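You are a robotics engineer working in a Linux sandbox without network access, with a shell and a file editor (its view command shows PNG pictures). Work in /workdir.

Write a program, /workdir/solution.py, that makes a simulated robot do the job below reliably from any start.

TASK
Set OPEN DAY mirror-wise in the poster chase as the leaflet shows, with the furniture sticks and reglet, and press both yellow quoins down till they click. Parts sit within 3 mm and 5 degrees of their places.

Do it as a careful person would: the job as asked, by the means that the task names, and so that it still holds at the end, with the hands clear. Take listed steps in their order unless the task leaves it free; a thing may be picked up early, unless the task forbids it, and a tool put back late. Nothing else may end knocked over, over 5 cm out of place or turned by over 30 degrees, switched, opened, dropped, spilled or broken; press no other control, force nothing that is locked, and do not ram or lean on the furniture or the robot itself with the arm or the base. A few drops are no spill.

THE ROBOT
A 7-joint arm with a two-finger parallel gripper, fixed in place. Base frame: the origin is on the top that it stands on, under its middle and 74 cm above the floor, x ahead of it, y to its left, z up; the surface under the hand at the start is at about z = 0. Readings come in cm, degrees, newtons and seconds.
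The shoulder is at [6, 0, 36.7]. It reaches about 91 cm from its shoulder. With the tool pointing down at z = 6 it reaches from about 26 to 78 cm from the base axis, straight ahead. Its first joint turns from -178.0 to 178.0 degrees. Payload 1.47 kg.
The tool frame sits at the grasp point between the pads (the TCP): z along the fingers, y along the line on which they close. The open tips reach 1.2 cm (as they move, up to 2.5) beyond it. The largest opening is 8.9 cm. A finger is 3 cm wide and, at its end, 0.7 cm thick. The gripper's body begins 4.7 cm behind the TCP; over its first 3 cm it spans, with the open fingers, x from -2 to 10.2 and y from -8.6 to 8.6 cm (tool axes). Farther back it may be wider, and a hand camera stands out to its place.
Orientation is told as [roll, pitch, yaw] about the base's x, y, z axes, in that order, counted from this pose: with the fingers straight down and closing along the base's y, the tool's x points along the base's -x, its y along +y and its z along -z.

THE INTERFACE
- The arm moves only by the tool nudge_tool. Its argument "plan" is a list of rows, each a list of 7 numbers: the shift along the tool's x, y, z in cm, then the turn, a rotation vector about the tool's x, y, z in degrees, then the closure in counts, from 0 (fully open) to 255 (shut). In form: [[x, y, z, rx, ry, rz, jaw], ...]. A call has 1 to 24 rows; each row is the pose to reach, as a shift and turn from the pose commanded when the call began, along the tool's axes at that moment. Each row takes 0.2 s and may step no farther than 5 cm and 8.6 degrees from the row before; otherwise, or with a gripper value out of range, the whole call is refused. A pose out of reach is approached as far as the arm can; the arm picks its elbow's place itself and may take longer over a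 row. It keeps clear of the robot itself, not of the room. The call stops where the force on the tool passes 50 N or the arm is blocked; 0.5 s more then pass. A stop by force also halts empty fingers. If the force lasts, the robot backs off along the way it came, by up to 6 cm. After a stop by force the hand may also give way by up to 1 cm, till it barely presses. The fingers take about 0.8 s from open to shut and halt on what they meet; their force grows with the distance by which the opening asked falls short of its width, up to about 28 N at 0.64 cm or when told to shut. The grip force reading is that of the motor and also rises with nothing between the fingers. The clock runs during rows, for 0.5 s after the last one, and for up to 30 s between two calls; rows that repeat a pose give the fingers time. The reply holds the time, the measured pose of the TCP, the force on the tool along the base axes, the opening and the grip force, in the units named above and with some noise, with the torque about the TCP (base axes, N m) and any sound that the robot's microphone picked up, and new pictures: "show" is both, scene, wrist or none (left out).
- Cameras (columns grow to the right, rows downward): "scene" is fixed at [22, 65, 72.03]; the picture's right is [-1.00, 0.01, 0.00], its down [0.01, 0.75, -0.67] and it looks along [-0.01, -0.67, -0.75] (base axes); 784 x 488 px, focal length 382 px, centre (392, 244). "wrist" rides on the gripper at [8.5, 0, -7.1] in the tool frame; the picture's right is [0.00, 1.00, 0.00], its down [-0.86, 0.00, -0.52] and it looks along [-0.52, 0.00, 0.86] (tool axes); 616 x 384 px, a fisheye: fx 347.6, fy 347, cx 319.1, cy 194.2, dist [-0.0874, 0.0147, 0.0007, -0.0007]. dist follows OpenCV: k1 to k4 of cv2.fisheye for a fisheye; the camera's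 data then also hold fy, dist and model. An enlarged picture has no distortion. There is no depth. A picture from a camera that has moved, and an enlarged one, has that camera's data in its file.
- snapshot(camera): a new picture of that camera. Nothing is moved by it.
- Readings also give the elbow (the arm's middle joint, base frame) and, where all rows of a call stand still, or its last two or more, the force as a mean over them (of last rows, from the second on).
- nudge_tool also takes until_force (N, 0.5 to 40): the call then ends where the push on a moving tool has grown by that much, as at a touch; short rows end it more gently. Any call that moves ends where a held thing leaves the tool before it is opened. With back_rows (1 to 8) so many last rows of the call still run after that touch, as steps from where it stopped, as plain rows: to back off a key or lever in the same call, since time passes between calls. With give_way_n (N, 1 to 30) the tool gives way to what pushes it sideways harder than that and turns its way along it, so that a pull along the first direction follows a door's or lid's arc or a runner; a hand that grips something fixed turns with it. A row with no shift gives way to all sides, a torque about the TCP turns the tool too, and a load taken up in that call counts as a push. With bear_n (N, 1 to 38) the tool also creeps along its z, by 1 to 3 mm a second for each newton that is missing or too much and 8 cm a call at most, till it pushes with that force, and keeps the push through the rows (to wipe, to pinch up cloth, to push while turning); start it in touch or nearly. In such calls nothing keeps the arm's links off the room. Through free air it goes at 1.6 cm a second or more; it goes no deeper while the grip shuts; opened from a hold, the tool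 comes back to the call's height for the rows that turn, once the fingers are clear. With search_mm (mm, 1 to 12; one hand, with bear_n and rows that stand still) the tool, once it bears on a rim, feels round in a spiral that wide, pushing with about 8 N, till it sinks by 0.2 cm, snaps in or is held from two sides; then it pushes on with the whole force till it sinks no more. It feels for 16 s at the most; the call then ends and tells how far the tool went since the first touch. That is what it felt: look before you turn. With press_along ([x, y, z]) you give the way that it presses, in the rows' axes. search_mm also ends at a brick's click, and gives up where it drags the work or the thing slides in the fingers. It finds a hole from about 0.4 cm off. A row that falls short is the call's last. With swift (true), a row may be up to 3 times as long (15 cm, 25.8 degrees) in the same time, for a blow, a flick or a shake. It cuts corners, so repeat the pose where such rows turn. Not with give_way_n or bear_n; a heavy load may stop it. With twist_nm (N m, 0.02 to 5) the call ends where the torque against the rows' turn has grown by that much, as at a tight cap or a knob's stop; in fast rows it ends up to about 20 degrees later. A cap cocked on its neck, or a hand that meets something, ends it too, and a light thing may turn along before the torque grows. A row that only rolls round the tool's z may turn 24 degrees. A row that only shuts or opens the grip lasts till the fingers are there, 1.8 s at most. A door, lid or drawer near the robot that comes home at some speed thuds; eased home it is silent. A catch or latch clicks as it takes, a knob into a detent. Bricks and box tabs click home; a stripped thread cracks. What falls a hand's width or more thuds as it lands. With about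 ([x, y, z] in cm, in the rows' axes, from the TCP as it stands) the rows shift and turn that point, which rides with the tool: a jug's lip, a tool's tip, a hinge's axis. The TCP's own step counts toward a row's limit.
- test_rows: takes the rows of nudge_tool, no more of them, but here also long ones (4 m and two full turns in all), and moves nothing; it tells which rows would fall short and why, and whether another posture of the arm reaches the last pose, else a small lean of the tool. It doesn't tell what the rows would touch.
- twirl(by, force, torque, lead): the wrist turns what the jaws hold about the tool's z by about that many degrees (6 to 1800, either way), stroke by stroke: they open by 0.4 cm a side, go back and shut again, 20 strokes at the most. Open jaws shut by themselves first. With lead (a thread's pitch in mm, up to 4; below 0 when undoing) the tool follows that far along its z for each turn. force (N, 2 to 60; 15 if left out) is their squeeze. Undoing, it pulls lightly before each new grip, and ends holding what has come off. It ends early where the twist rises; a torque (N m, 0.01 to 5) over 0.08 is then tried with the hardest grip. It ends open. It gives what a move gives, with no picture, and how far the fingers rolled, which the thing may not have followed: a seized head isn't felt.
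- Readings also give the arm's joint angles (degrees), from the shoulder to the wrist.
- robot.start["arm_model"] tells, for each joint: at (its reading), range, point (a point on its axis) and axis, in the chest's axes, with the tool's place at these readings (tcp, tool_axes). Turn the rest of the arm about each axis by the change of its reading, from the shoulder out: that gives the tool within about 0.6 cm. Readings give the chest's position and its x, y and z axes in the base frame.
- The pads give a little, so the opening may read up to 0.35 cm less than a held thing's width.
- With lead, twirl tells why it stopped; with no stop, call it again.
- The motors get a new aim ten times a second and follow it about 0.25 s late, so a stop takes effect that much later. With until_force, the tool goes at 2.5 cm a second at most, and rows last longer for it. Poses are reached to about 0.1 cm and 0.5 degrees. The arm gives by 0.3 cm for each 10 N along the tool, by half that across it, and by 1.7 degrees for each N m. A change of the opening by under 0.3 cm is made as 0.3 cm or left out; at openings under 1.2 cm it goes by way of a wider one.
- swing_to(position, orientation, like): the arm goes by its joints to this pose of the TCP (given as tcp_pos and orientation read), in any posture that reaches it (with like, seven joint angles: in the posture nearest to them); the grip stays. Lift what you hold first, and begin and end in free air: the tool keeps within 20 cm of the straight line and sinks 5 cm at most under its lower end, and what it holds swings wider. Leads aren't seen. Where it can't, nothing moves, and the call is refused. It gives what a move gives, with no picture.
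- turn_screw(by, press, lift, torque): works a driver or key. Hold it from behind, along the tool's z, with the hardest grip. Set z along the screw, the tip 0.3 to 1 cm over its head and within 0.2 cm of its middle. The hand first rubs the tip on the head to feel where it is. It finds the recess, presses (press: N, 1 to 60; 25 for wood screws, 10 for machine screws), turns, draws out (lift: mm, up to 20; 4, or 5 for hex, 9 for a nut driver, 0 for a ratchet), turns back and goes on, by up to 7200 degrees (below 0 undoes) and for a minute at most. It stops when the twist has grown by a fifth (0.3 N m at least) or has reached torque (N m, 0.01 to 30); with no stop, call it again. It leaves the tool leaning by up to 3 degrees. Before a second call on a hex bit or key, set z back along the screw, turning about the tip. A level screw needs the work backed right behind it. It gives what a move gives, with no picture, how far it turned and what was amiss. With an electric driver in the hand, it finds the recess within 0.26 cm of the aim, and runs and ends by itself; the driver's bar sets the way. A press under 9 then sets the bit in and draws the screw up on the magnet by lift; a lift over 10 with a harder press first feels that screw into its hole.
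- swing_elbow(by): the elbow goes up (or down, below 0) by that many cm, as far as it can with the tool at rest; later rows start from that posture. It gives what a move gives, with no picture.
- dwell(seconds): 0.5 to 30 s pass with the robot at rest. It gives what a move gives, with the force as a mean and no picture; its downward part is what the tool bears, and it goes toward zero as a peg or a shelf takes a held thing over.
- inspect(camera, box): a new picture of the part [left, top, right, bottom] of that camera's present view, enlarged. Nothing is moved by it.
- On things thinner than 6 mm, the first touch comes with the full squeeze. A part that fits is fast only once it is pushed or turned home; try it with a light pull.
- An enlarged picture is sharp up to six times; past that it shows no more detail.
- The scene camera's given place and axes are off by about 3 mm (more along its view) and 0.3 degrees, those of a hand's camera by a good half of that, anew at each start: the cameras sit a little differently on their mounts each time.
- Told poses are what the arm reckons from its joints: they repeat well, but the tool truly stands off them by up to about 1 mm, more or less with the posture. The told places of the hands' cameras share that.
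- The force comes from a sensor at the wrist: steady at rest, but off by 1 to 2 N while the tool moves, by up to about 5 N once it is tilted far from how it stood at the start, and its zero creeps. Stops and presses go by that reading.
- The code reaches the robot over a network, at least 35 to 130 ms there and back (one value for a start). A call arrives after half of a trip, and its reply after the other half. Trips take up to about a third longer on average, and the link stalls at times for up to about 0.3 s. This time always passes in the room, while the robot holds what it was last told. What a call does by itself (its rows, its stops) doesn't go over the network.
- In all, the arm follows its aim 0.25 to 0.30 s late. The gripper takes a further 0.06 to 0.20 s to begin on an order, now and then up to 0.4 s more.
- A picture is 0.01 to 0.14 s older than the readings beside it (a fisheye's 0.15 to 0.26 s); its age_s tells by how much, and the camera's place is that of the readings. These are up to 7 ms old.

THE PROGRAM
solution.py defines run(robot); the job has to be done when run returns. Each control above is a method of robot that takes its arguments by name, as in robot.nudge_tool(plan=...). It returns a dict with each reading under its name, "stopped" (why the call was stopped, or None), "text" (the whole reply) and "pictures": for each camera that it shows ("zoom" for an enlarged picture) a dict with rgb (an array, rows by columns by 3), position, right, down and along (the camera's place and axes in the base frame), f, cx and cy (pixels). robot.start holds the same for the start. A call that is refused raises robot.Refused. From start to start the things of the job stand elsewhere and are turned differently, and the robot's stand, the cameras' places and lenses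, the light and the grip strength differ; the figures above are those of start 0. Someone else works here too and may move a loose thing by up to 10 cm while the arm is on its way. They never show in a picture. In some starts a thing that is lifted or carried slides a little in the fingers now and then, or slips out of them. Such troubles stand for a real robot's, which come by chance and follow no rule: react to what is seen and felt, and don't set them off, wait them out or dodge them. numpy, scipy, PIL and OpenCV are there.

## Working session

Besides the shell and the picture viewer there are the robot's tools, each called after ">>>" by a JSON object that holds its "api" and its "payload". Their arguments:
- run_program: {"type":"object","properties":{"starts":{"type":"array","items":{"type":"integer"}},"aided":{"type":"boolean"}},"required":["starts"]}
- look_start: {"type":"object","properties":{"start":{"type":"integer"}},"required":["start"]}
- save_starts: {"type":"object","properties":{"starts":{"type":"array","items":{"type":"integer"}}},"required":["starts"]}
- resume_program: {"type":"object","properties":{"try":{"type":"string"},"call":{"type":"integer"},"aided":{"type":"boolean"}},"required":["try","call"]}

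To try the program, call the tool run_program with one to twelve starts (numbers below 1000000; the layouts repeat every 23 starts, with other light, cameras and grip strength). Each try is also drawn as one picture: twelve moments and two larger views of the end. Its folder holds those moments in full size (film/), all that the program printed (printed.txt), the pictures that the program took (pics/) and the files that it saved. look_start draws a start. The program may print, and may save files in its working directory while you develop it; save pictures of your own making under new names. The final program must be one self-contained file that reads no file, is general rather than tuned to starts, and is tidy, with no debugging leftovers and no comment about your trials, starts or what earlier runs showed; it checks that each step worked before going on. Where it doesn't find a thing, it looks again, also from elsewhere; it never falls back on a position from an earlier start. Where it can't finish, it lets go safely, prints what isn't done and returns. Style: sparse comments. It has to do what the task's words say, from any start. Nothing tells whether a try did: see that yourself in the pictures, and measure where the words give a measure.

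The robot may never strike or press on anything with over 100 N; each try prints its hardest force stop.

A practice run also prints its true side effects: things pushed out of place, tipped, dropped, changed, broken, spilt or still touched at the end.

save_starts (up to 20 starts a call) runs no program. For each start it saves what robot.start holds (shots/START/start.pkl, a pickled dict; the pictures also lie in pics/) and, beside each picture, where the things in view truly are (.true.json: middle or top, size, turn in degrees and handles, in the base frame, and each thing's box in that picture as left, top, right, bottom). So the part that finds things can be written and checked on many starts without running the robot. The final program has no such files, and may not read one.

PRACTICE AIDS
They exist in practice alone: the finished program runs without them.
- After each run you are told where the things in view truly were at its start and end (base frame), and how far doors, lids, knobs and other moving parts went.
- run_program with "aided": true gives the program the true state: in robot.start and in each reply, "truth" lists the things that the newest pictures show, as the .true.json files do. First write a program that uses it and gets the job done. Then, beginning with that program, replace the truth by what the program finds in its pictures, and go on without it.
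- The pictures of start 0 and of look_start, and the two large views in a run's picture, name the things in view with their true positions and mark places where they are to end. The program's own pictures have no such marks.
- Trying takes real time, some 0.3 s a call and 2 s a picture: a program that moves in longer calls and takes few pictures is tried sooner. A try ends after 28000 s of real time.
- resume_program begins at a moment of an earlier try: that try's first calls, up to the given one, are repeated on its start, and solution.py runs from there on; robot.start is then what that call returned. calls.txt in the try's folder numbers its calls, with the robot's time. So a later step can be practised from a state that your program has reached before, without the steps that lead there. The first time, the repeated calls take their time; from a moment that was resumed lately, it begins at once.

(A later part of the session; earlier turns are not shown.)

View /workdir/my/ov0.png

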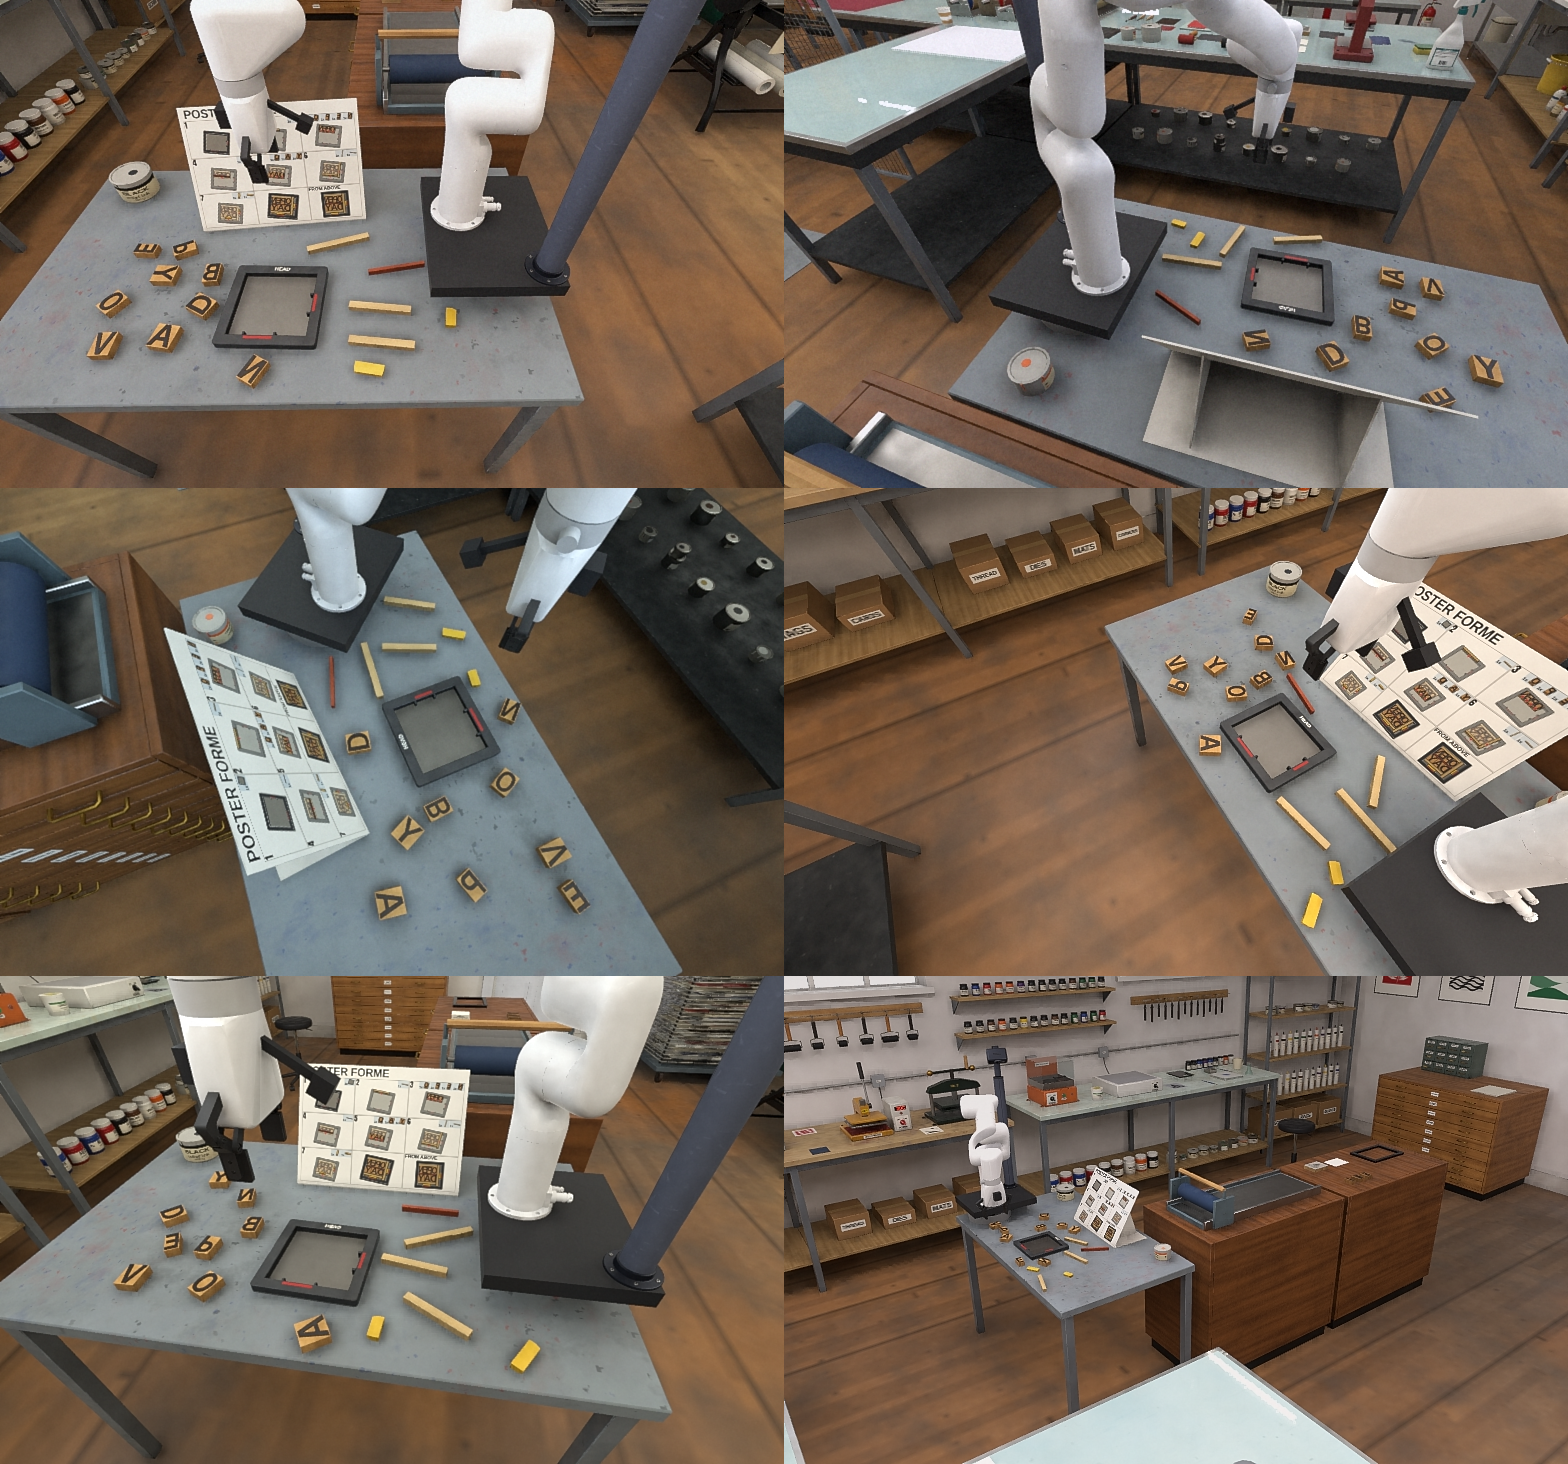

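View /workdir/my/ov1.png

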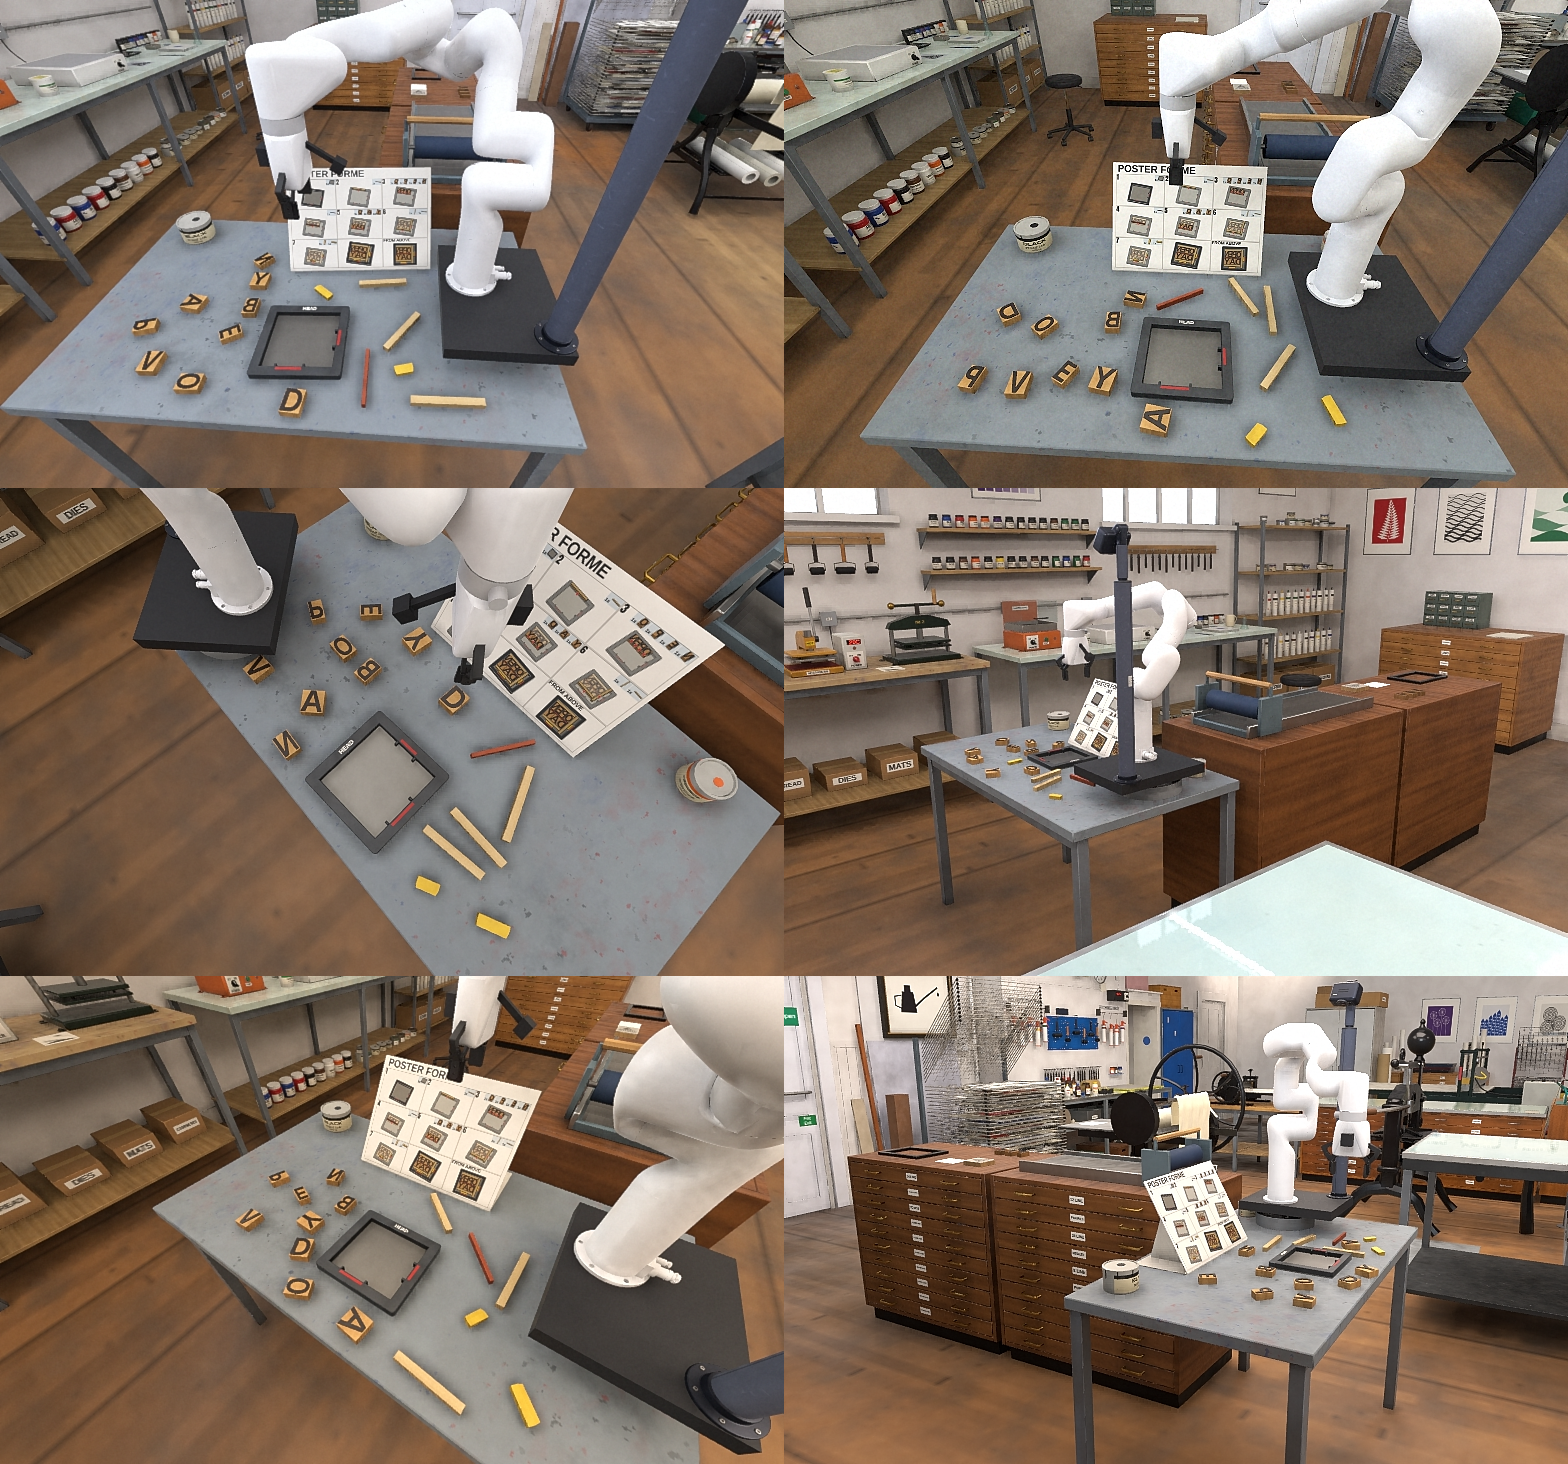

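View /workdir/my/ov2.png

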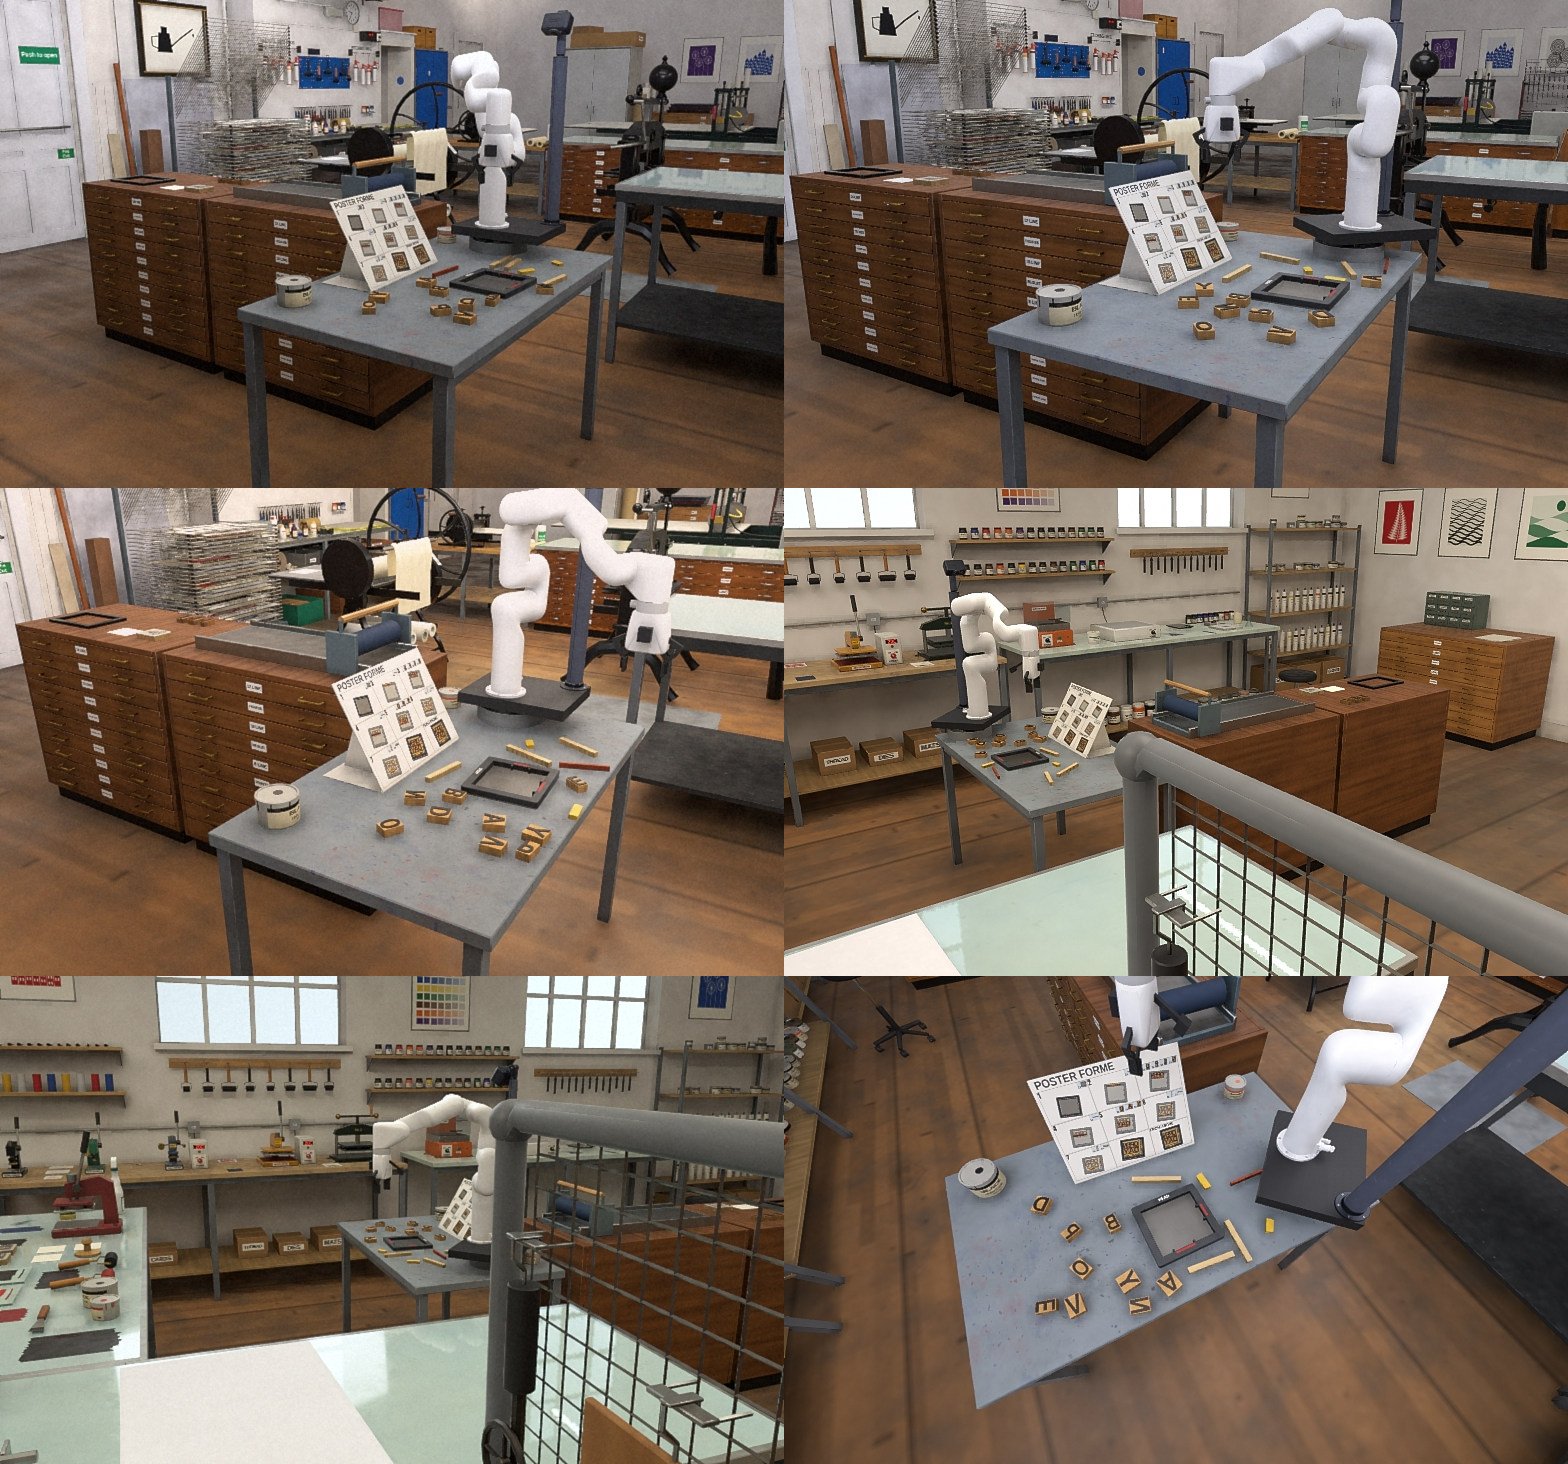

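View /workdir/my/ov3.png

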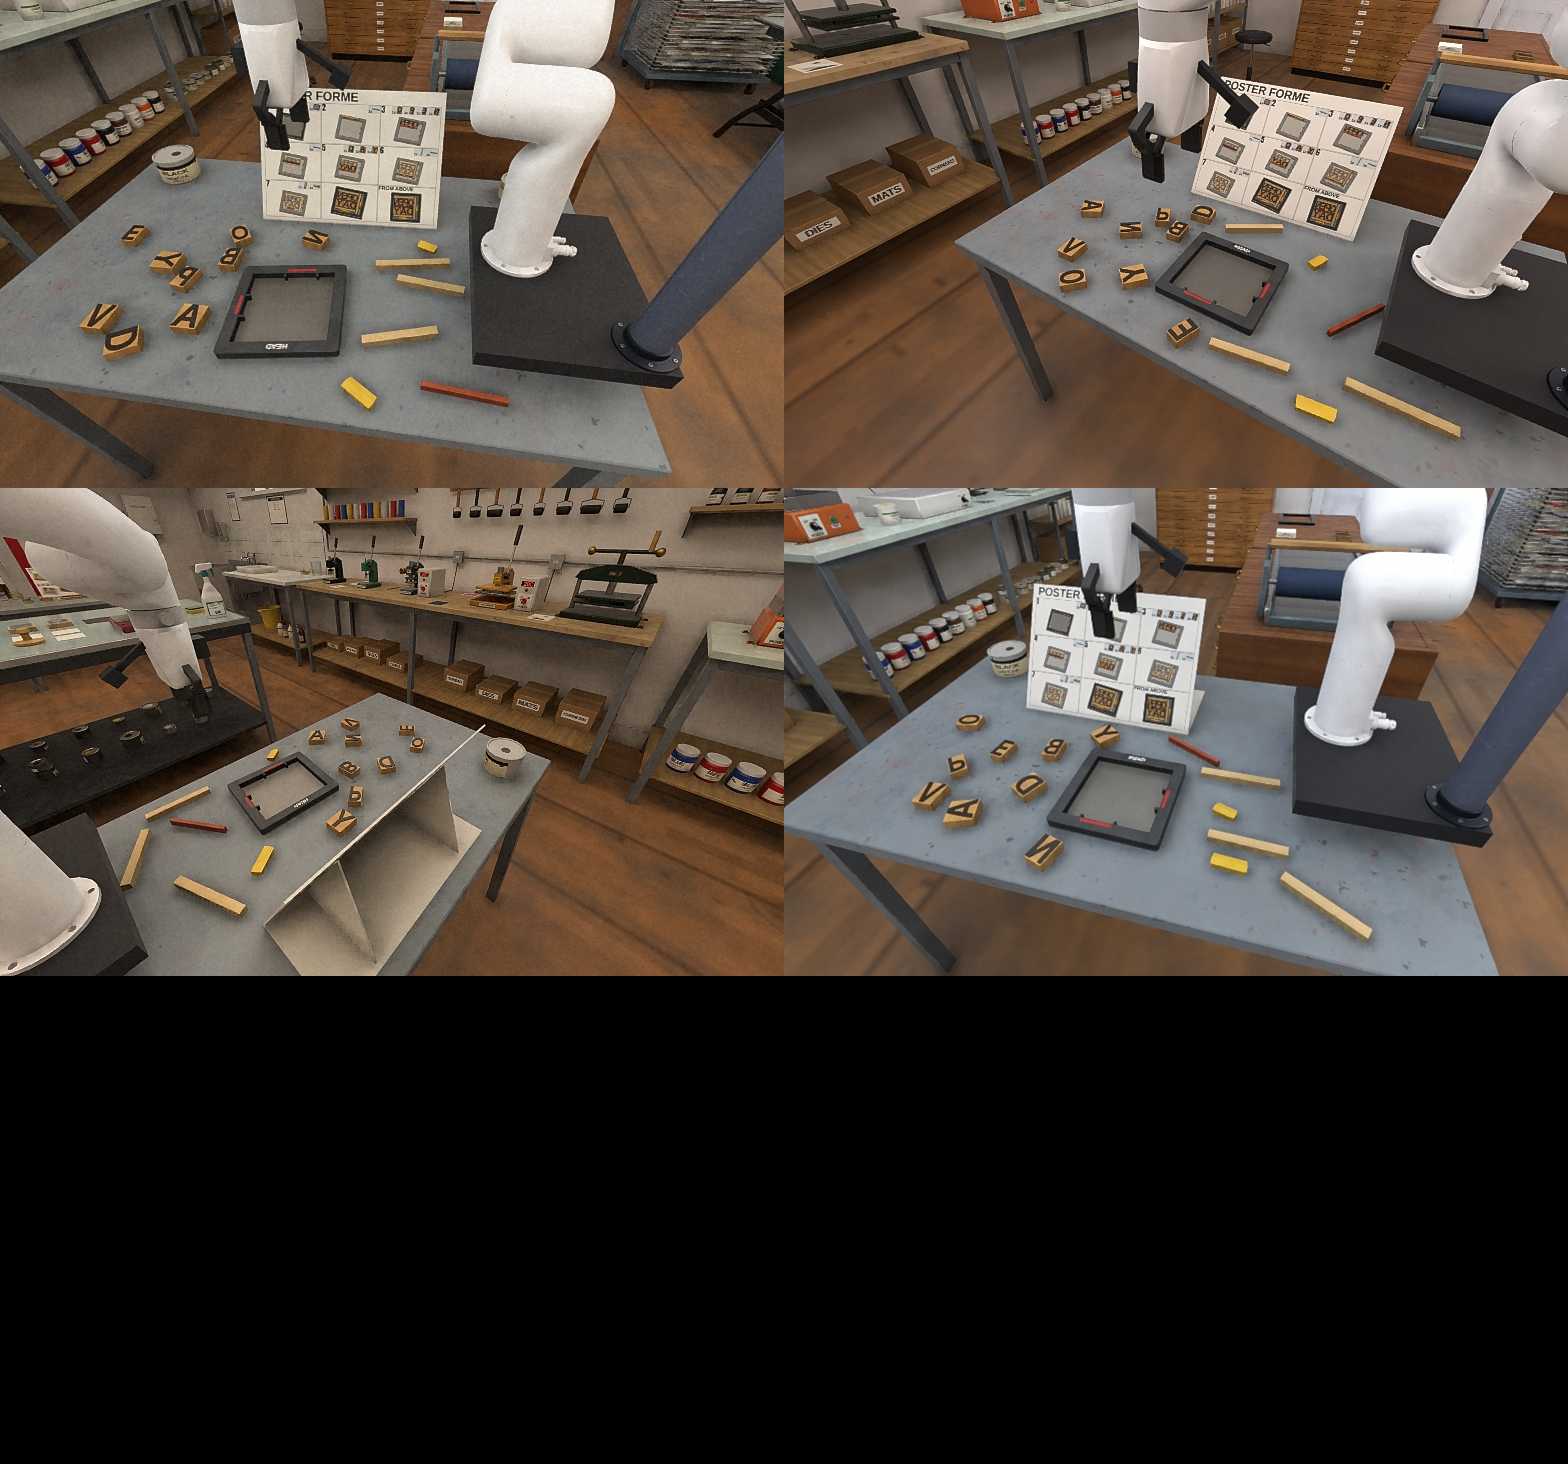

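```bash
cd /workdir; cat > solution.py <<'E'
import numpy as np, time
def run(robot):
    print(robot.start.get('truth'))
    print([a for a in dir(robot) if not a.startswith('_')])
    for box in ([325,158,485,280],[328,170,388,210],[372,170,432,210],[422,170,484,212],[328,202,388,242],[372,202,432,242],[422,202,484,244],[328,234,388,276],[372,234,432,276],[422,234,484,278],[335,310,465,410],[455,385,585,455]):
        t=time.time()
        r=robot.inspect(camera='scene',box=box)
        print(box,time.time()-t,{k:(v if k!='rgb' else v.shape) for k,v in r['pictures']['zoom'].items()})
    print(r['text'])
E
```

```text
(no output)
```

>>> {"api": "run_program", "payload": {"starts": [7], "aided": true}}

```text
start 7: the program ran to its end; ended at 1 s after 12 calls; force stops 0; side effects: none; picture: runs/004_start7/film.png
truly, at the start (base frame, cm): poster chase middle [40.5, 14.5, 1.0], turned 179.0 degrees; letter o block middle [74.0, 8.2, 1.2], turned 143.0 degrees; letter p block middle [84.5, 22.7, 1.2], turned 172.0 degrees; letter e block middle [65.5, 20.5, 1.2], turned -28.0 degrees; letter n block middle [53.8, -2.0, 1.2], turned 80.0 degrees; letter d block middle [84.1, 4.9, 1.2], turned -141.0 degrees; letter a block middle [45.4, 29.4, 1.2], turned -99.0 degrees; letter y block middle [57.2, 21.6, 1.2], turned 170.0 degrees; short furniture stick middle [19.9, 16.0, 0.8], turned -127.0 degrees; short furniture stick middle [25.8, -5.1, 0.8], turned -65.0 degrees; thin reglet middle [42.1, -3.2, 0.8], turned -149.0 degrees; long furniture stick middle [19.4, -0.9, 0.8], turned 88.0 degrees; long quoin middle [10.7, 25.3, 0.6], turned -74.0 degrees; short quoin middle [26.5, 30.9, 0.6], turned -42.0 degrees; leaflet middle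 [41.0, -23.4, 13.3], turned 180.0 degrees; letter b block middle [58.0, 5.9, 1.2], turned -176.0 degrees
truly, at the end (base frame, cm): poster chase middle [40.5, 14.5, 1.0], turned 179.0 degrees; letter o block middle [74.0, 8.2, 1.2], turned 143.0 degrees; letter p block middle [84.5, 22.7, 1.2], turned 172.0 degrees; letter e block middle [65.5, 20.5, 1.2], turned -28.0 degrees; letter n block middle [53.8, -2.0, 1.2], turned 80.0 degrees; letter d block middle [84.1, 4.9, 1.2], turned -141.0 degrees; letter a block middle [45.4, 29.4, 1.2], turned -99.0 degrees; letter y block middle [57.2, 21.6, 1.2], turned 170.0 degrees; short furniture stick middle [19.9, 16.0, 0.8], turned -127.0 degrees; short furniture stick middle [25.8, -5.1, 0.8], turned -65.0 degrees; thin reglet middle [42.1, -3.2, 0.8], turned -149.0 degrees; long furniture stick middle [19.4, -0.9, 0.8], turned 88.0 degrees; long quoin middle [10.7, 25.3, 0.6], turned -74.0 degrees; short quoin middle [26.5, 30.9, 0.6], turned -42.0 degrees; leaflet middle [41.0, -23.4, 13.3], turned 180.0 degrees; letter b block middle [58.0, 5.9, 1.2], turned -176.0 degrees
-0.7894, -0.6127]), 'f': 4371.8, 'cx': -316.8, 'cy': 859.8, 'age_s': 0.066, 'rgb': (488, 784, 3)}
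[328, 202, 388, 242] 0.4242229461669922 {'position': array([40.  , 65.  , 72.09]), 'right': array([-0.9988, -0.0482,  0.    ]), 'down': array([-0.0295,  0.6119, -0.7903]), 'along': array([ 0.0381, -0.7894, -0.6127]), 'f': 4590.4, 'cx': 806.8, 'cy': 512.4, 'age_s': 0.11, 'rgb': (488, 784, 3)}
[372, 202, 432, 242] 0.42531466484069824 {'position': array([40.  , 65.  , 72.09]), 'right': array([-0.9988, -0.0482,  0.    ]), 'down': array([-0.0295,  0.6119, -0.7903]), 'along': array([ 0.0381, -0.7894, -0.6127]), 'f': 4590.4, 'cx': 270.0, 'cy': 512.4, 'age_s': 0.086, 'rgb': (488, 784, 3)}
[422, 202, 484, 244] 0.4595932960510254 {'position': array([40.  , 65.  , 72.09]), 'right': array([-0.9988, -0.0482,  0.    ]), 'down': array([-0.0295,  0.6119, -0.7903]), 'along': array([ 0.0381, -0.7894, -0.6127]), 'f': 4371.8, 'cx': -316.8, 'cy': 488.0, 'age_s': 0.12, 'rgb': (488, 784, 3)}
[328, 234, 388, 276] 0.47573184967041016 {'position': array([40.  , 65.  , 72.09]), 'right': array([-0.9988, -0.0482,  0.    ]), 'down': array([-0.0295,  0.6119, -0.7903]), 'along': array([ 0.0381, -0.7894, -0.6127]), 'f': 4371.8, 'cx': 787.0, 'cy': 116.2, 'age_s': 0.086, 'rgb': (488, 784, 3)}
[372, 234, 432, 276] 0.4314708709716797 {'position': array([40.  , 65.  , 72.09]), 'right': array([-0.9988, -0.0482,  0.    ]), 'down': array([-0.0295,  0.6119, -0.7903]), 'along': array([ 0.0381, -0.7894, -0.6127]), 'f': 4371.8, 'cx': 275.8, 'cy': 116.2, 'age_s': 0.073, 'rgb': (488, 784, 3)}
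[422, 234, 484, 278] 0.421170711517334 {'position': array([40.  , 65.  , 72.09]), 'right': array([-0.9988, -0.0482,  0.    ]), 'down': array([-0.0295,  0.6119, -0.7903]), 'along': array([ 0.0381, -0.7894, -0.6127]), 'f': 4173.1, 'cx': -284.5, 'cy': 110.9, 'age_s': 0.116, 'rgb': (488, 784, 3)}
[335, 310, 465, 410] 0.4472672939300537 {'position': array([40.  , 65.  , 72.09]), 'right': array([-0.9988, -0.0482,  0.    ]), 'down': array([-0.0295,  0.6119, -0.7903]), 'along': array([ 0.0381, -0.7894, -0.6127]), 'f': 1836.2, 'cx': 353.0, 'cy': -322.1, 'age_s': 0.092, 'rgb': (488, 784, 3)}
[455, 385, 585, 455] 0.4850337505340576 {'position': array([40.  , 65.  , 72.09]), 'right': array([-0.9988, -0.0482,  0.    ]), 'down': array([-0.0295,  0.6119, -0.7903]), 'along': array([ 0.0381, -0.7894, -0.6127]), 'f': 2269.1, 'cx': -379.9, 'cy': -817.4, 'age_s': 0.079, 'rgb': (488, 784, 3)}
6.03 times; it has an f, cx and cy of its own
```

```bash
cd /workdir; ls -R runs/004_start7 | head -70; head -c 4500 runs/004_start7/printed.txt
```

```text
runs/004_start7:
calls.txt
film
film.png
pics
printed.txt
solution.py

runs/004_start7/film:
00_0s.png
01_0s.png
02_0s.png
03_0s.png
04_0s.png
05_0s.png
06_1s.png
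07_1s.png
08_1s.png
09_1s.png
10_1s.png
11_1s.png

runs/004_start7/pics:
000_scene.json
000_scene.png
000_wrist.json
000_wrist.png
001_zoom.json
001_zoom.png
002_zoom.json
002_zoom.png
003_zoom.json
003_zoom.png
004_zoom.json
004_zoom.png
005_zoom.json
005_zoom.png
006_zoom.json
006_zoom.png
007_zoom.json
007_zoom.png
008_zoom.json
008_zoom.png
009_zoom.json
009_zoom.png
010_zoom.json
010_zoom.png
011_zoom.json
011_zoom.png
012_zoom.json
012_zoom.png
[{'name': 'poster chase', 'centre': [40.5, 14.5, 1.0], 'size': [20.9, 20.1, 2.0], 'yaw': 179.0, 'tilt': 0, 'foot_top_z': [0.0, 2.0]}, {'name': 'letter o block', 'centre': [74.0, 8.2, 1.2], 'size': [3.7, 5.1, 2.3], 'yaw': 143.0, 'tilt': 0, 'foot_top_z': [0.0, 2.3]}, {'name': 'letter p block', 'centre': [84.5, 22.7, 1.2], 'size': [3.2, 5.1, 2.3], 'yaw': 172.0, 'tilt': 0, 'foot_top_z': [0.0, 2.3]}, {'name': 'letter e block', 'centre': [65.5, 20.5, 1.2], 'size': [2.9, 5.1, 2.3], 'yaw': -28.0, 'tilt': 0, 'foot_top_z': [0.0, 2.3]}, {'name': 'letter n block', 'centre': [53.8, -2.0, 1.2], 'size': [3.6, 5.1, 2.3], 'yaw': 80.0, 'tilt': 0, 'foot_top_z': [0.0, 2.3]}, {'name': 'letter d block', 'centre': [84.1, 4.9, 1.2], 'size': [4.2, 5.1, 2.3], 'yaw': -141.0, 'tilt': 0, 'foot_top_z': [0.0, 2.3]}, {'name': 'letter a block', 'centre': [45.4, 29.4, 1.2], 'size': [4.7, 5.1, 2.3], 'yaw': -99.0, 'tilt': 0, 'foot_top_z': [0.0, 2.3]}, {'name': 'letter y block', 'centre': [57.2, 21.6, 1.2], 'size': [4.5, 5.1, 2.3], 'yaw': 170.0, 'tilt': 0, 'foot_top_z': [0.0, 2.3]}, {'name': 'short furniture stick', 'centre': [19.9, 16.0, 0.8], 'size': [13.5, 1.6, 1.6], 'yaw': -127.0, 'tilt': 0, 'foot_top_z': [0.0, 1.6]}, {'name': 'short furniture stick', 'centre': [25.8, -5.1, 0.8], 'size': [13.5, 1.6, 1.6], 'yaw': -65.0, 'tilt': 0, 'foot_top_z': [0.0, 1.6]},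 {'name': 'thin reglet', 'centre': [42.1, -3.2, 0.8], 'size': [13.5, 0.8, 1.6], 'yaw': -149.0, 'tilt': 0, 'foot_top_z': [0.0, 1.6]}, {'name': 'long furniture stick', 'centre': [19.4, -0.9, 0.8], 'size': [15.6, 1.6, 1.6], 'yaw': 88.0, 'tilt': 0, 'foot_top_z': [0.0, 1.6]}, {'name': 'long quoin', 'centre': [10.7, 25.3, 0.6], 'size': [5.8, 1.3, 2.1], 'yaw': -74.0, 'tilt': 90, 'foot_top_z': [0.0, 1.3]}, {'name': 'short quoin', 'centre': [26.5, 30.9, 0.6], 'size': [1.3, 4.2, 2.1], 'yaw': -42.0, 'tilt': 90, 'foot_top_z': [0.0, 1.3]}, {'name': 'leaflet', 'centre': [41.0, -23.4, 13.3], 'size': [42.0, 19.3, 26.5], 'yaw': 180.0, 'tilt': 0, 'foot_top_z': [0.0, 26.5]}, {'name': 'letter b block', 'centre': [58.0, 5.9, 1.2], 'size': [3.4, 5.1, 2.3], 'yaw': -176.0, 'tilt': 0, 'foot_top_z': [0.0, 2.3]}]
['Refused', 'start']
[325, 158, 485, 280] 0.6082930564880371 {'position': array([40.  , 65.  , 72.09]), 'right': array([-0.9988, -0.0482,  0.    ]), 'down': array([-0.0295,  0.6119, -0.7903]), 'along': array([ 0.0381, -0.7894, -0.6127]), 'f': 1505.0, 'cx': 340.0, 'cy': 344.0, 'age_s': 0.07, 'rgb': (488, 784, 3)}
[328, 170, 388, 210] 0.45525670051574707 {'position': array([40.  , 65.  , 72.09]), 'right': array([-0.9988, -0.0482,  0.    ]), 'down': array([-0.0295,  0.6119, -0.7903]), 'along': array([ 0.0381, -0.7894, -0.6127]), 'f': 4590.4, 'cx': 806.8, 'cy': 902.8, 'age_s': 0.103, 'rgb': (488, 784, 3)}
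[372, 170, 432, 210] 0.47472310066223145 {'position': array([40.  , 65.  , 72.09]), 'right': array([-0.9988, -0.0482,  0.    ]), 'down': array([-0.0295,  0.6119, -0.7903]), 'along': array([ 0.0381, -0.7894, -0.6127]), 'f': 4590.4, 'cx': 270.0, 'cy': 902.8, 'age_s': 0.08, 'rgb': (488, 784, 3)}
[422, 170, 484, 212] 0.5461270809173584 {'position': array([40.  , 65.  , 72.09]), 'right': array([-0.9988, -0.0482,  0.    ]), 'down': array([-0.0295,  0.6119, -0.7903]), 'along': array([ 0.0381, -0.7894, -0.6127]), 'f': 4371.8, 'cx': -316.8, 'cy': 859.8, 'age_s': 0.066, 'rgb': (488, 784, 3)}
[328, 202, 388, 242] 0.4242229461669922 {'position': array([40.  , 65.  , 72.09]), 'right': array([-0.9988, -0.0482,  0.    ]), 'down': array([-0.0295,  0.6119, -0.7903]), 'along': array([ 0.0381, -0.7894, -0.6127]), 'f': 4590.4, 'cx': 806.8, 'cy': 512.4, 'age_s': 0.11, 'rgb': (488, 784, 3)}
[372, 202, 432, 242] 0.42531466484069824 {'position': array([40.  , 65.  , 72.09]), 'right': array([-0.9988, -0.0482,  0.    ]), 'down': array([-0.0295,  0.6119, -0.7903]), 'along': array([ 0.0381, -0.7894, -0.6127]), 'f': 4590.4, 'cx': 270.0, 'cy': 512.4, 'age_s': 0.086, 'rgb': (488, 784, 3)}
[422, 202, 484, 244] 0.4595932960510254 {'position': array([40.  , 65.  , 72.09]), 'right': array([-0.9988, -0.0482,  0.    ]), 'down': array([-0.0295,  0.6119, -0.7903]), 'along': array([ 0.0381, -0.7894, -0.6127]), 'f': 4371.8, 'cx': -316.8, 'cy': 488.0, 'age_s': 0.12, 'rgb': (488, 784, 3)}
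[328, 234, 388, 276] 0.47573184967041016 {'position': array([40.  , 65.  , 72.09]), 'right': array([-0.9988, -0.0482,  0.    ]), 'down': array([-0.0295,  0.6119, -0.7903]), 'along': array([ 0.0381, -0.7894, -0.6127]), 'f': 4371.8, 'cx': 787.0, 'cy': 116.2, 'age_s': 0.086, 'rgb
```

View /workdir/runs/004_start7/film.png

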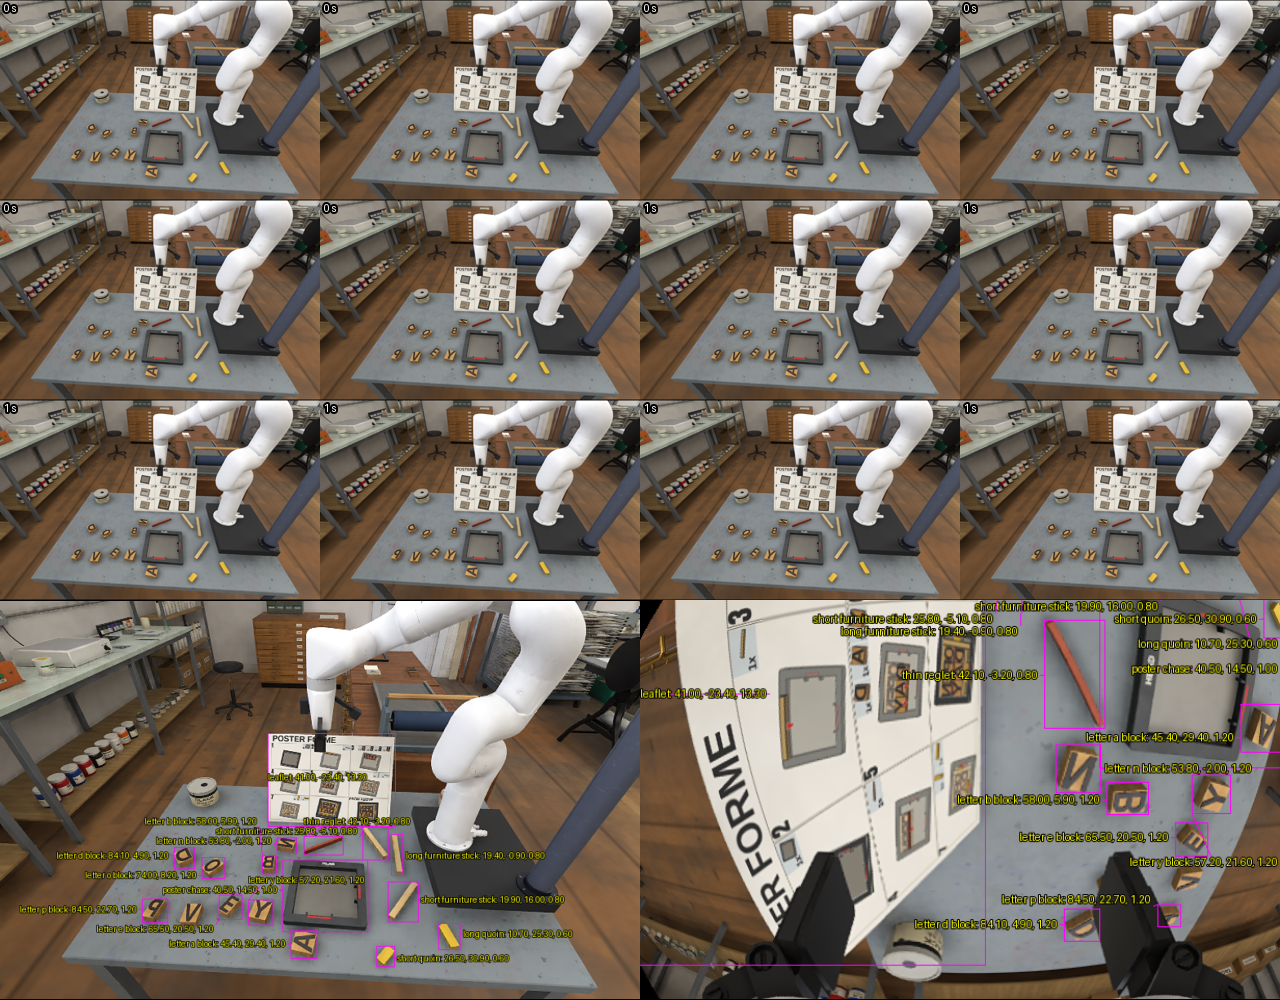

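```bash
cd /workdir; cat > mont.py <<'E'
import sys
from PIL import Image
def mont(files,out,cols=3,scale=1.0):
    ims=[Image.open(f).convert('RGB') for f in files]
    w=int(max(i.width for i in ims)*scale);h=int(max(i.height for i in ims)*scale)
    rows=(len(ims)+cols-1)//cols
    im=Image.new('RGB',(w*cols,h*rows))
    for i,a in enumerate(ims):
        im.paste(a.resize((int(a.width*scale),int(a.height*scale)),Image.LANCZOS),(w*(i%cols),h*(i//cols)))
    im.save(out)
if __name__=='__main__':
    mont(sys.argv[4:],sys.argv[1],int(sys.argv[2]),float(sys.argv[3]))
E
python3 mont.py my/leaf.png 3 0.7 runs/004_start7/pics/00[2-9]_zoom.png runs/004_start7/pics/010_zoom.png;python3 mont.py my/ch.png 2 1 runs/004_start7/pics/01[12]_zoom.png
```

```text
(no output)
```

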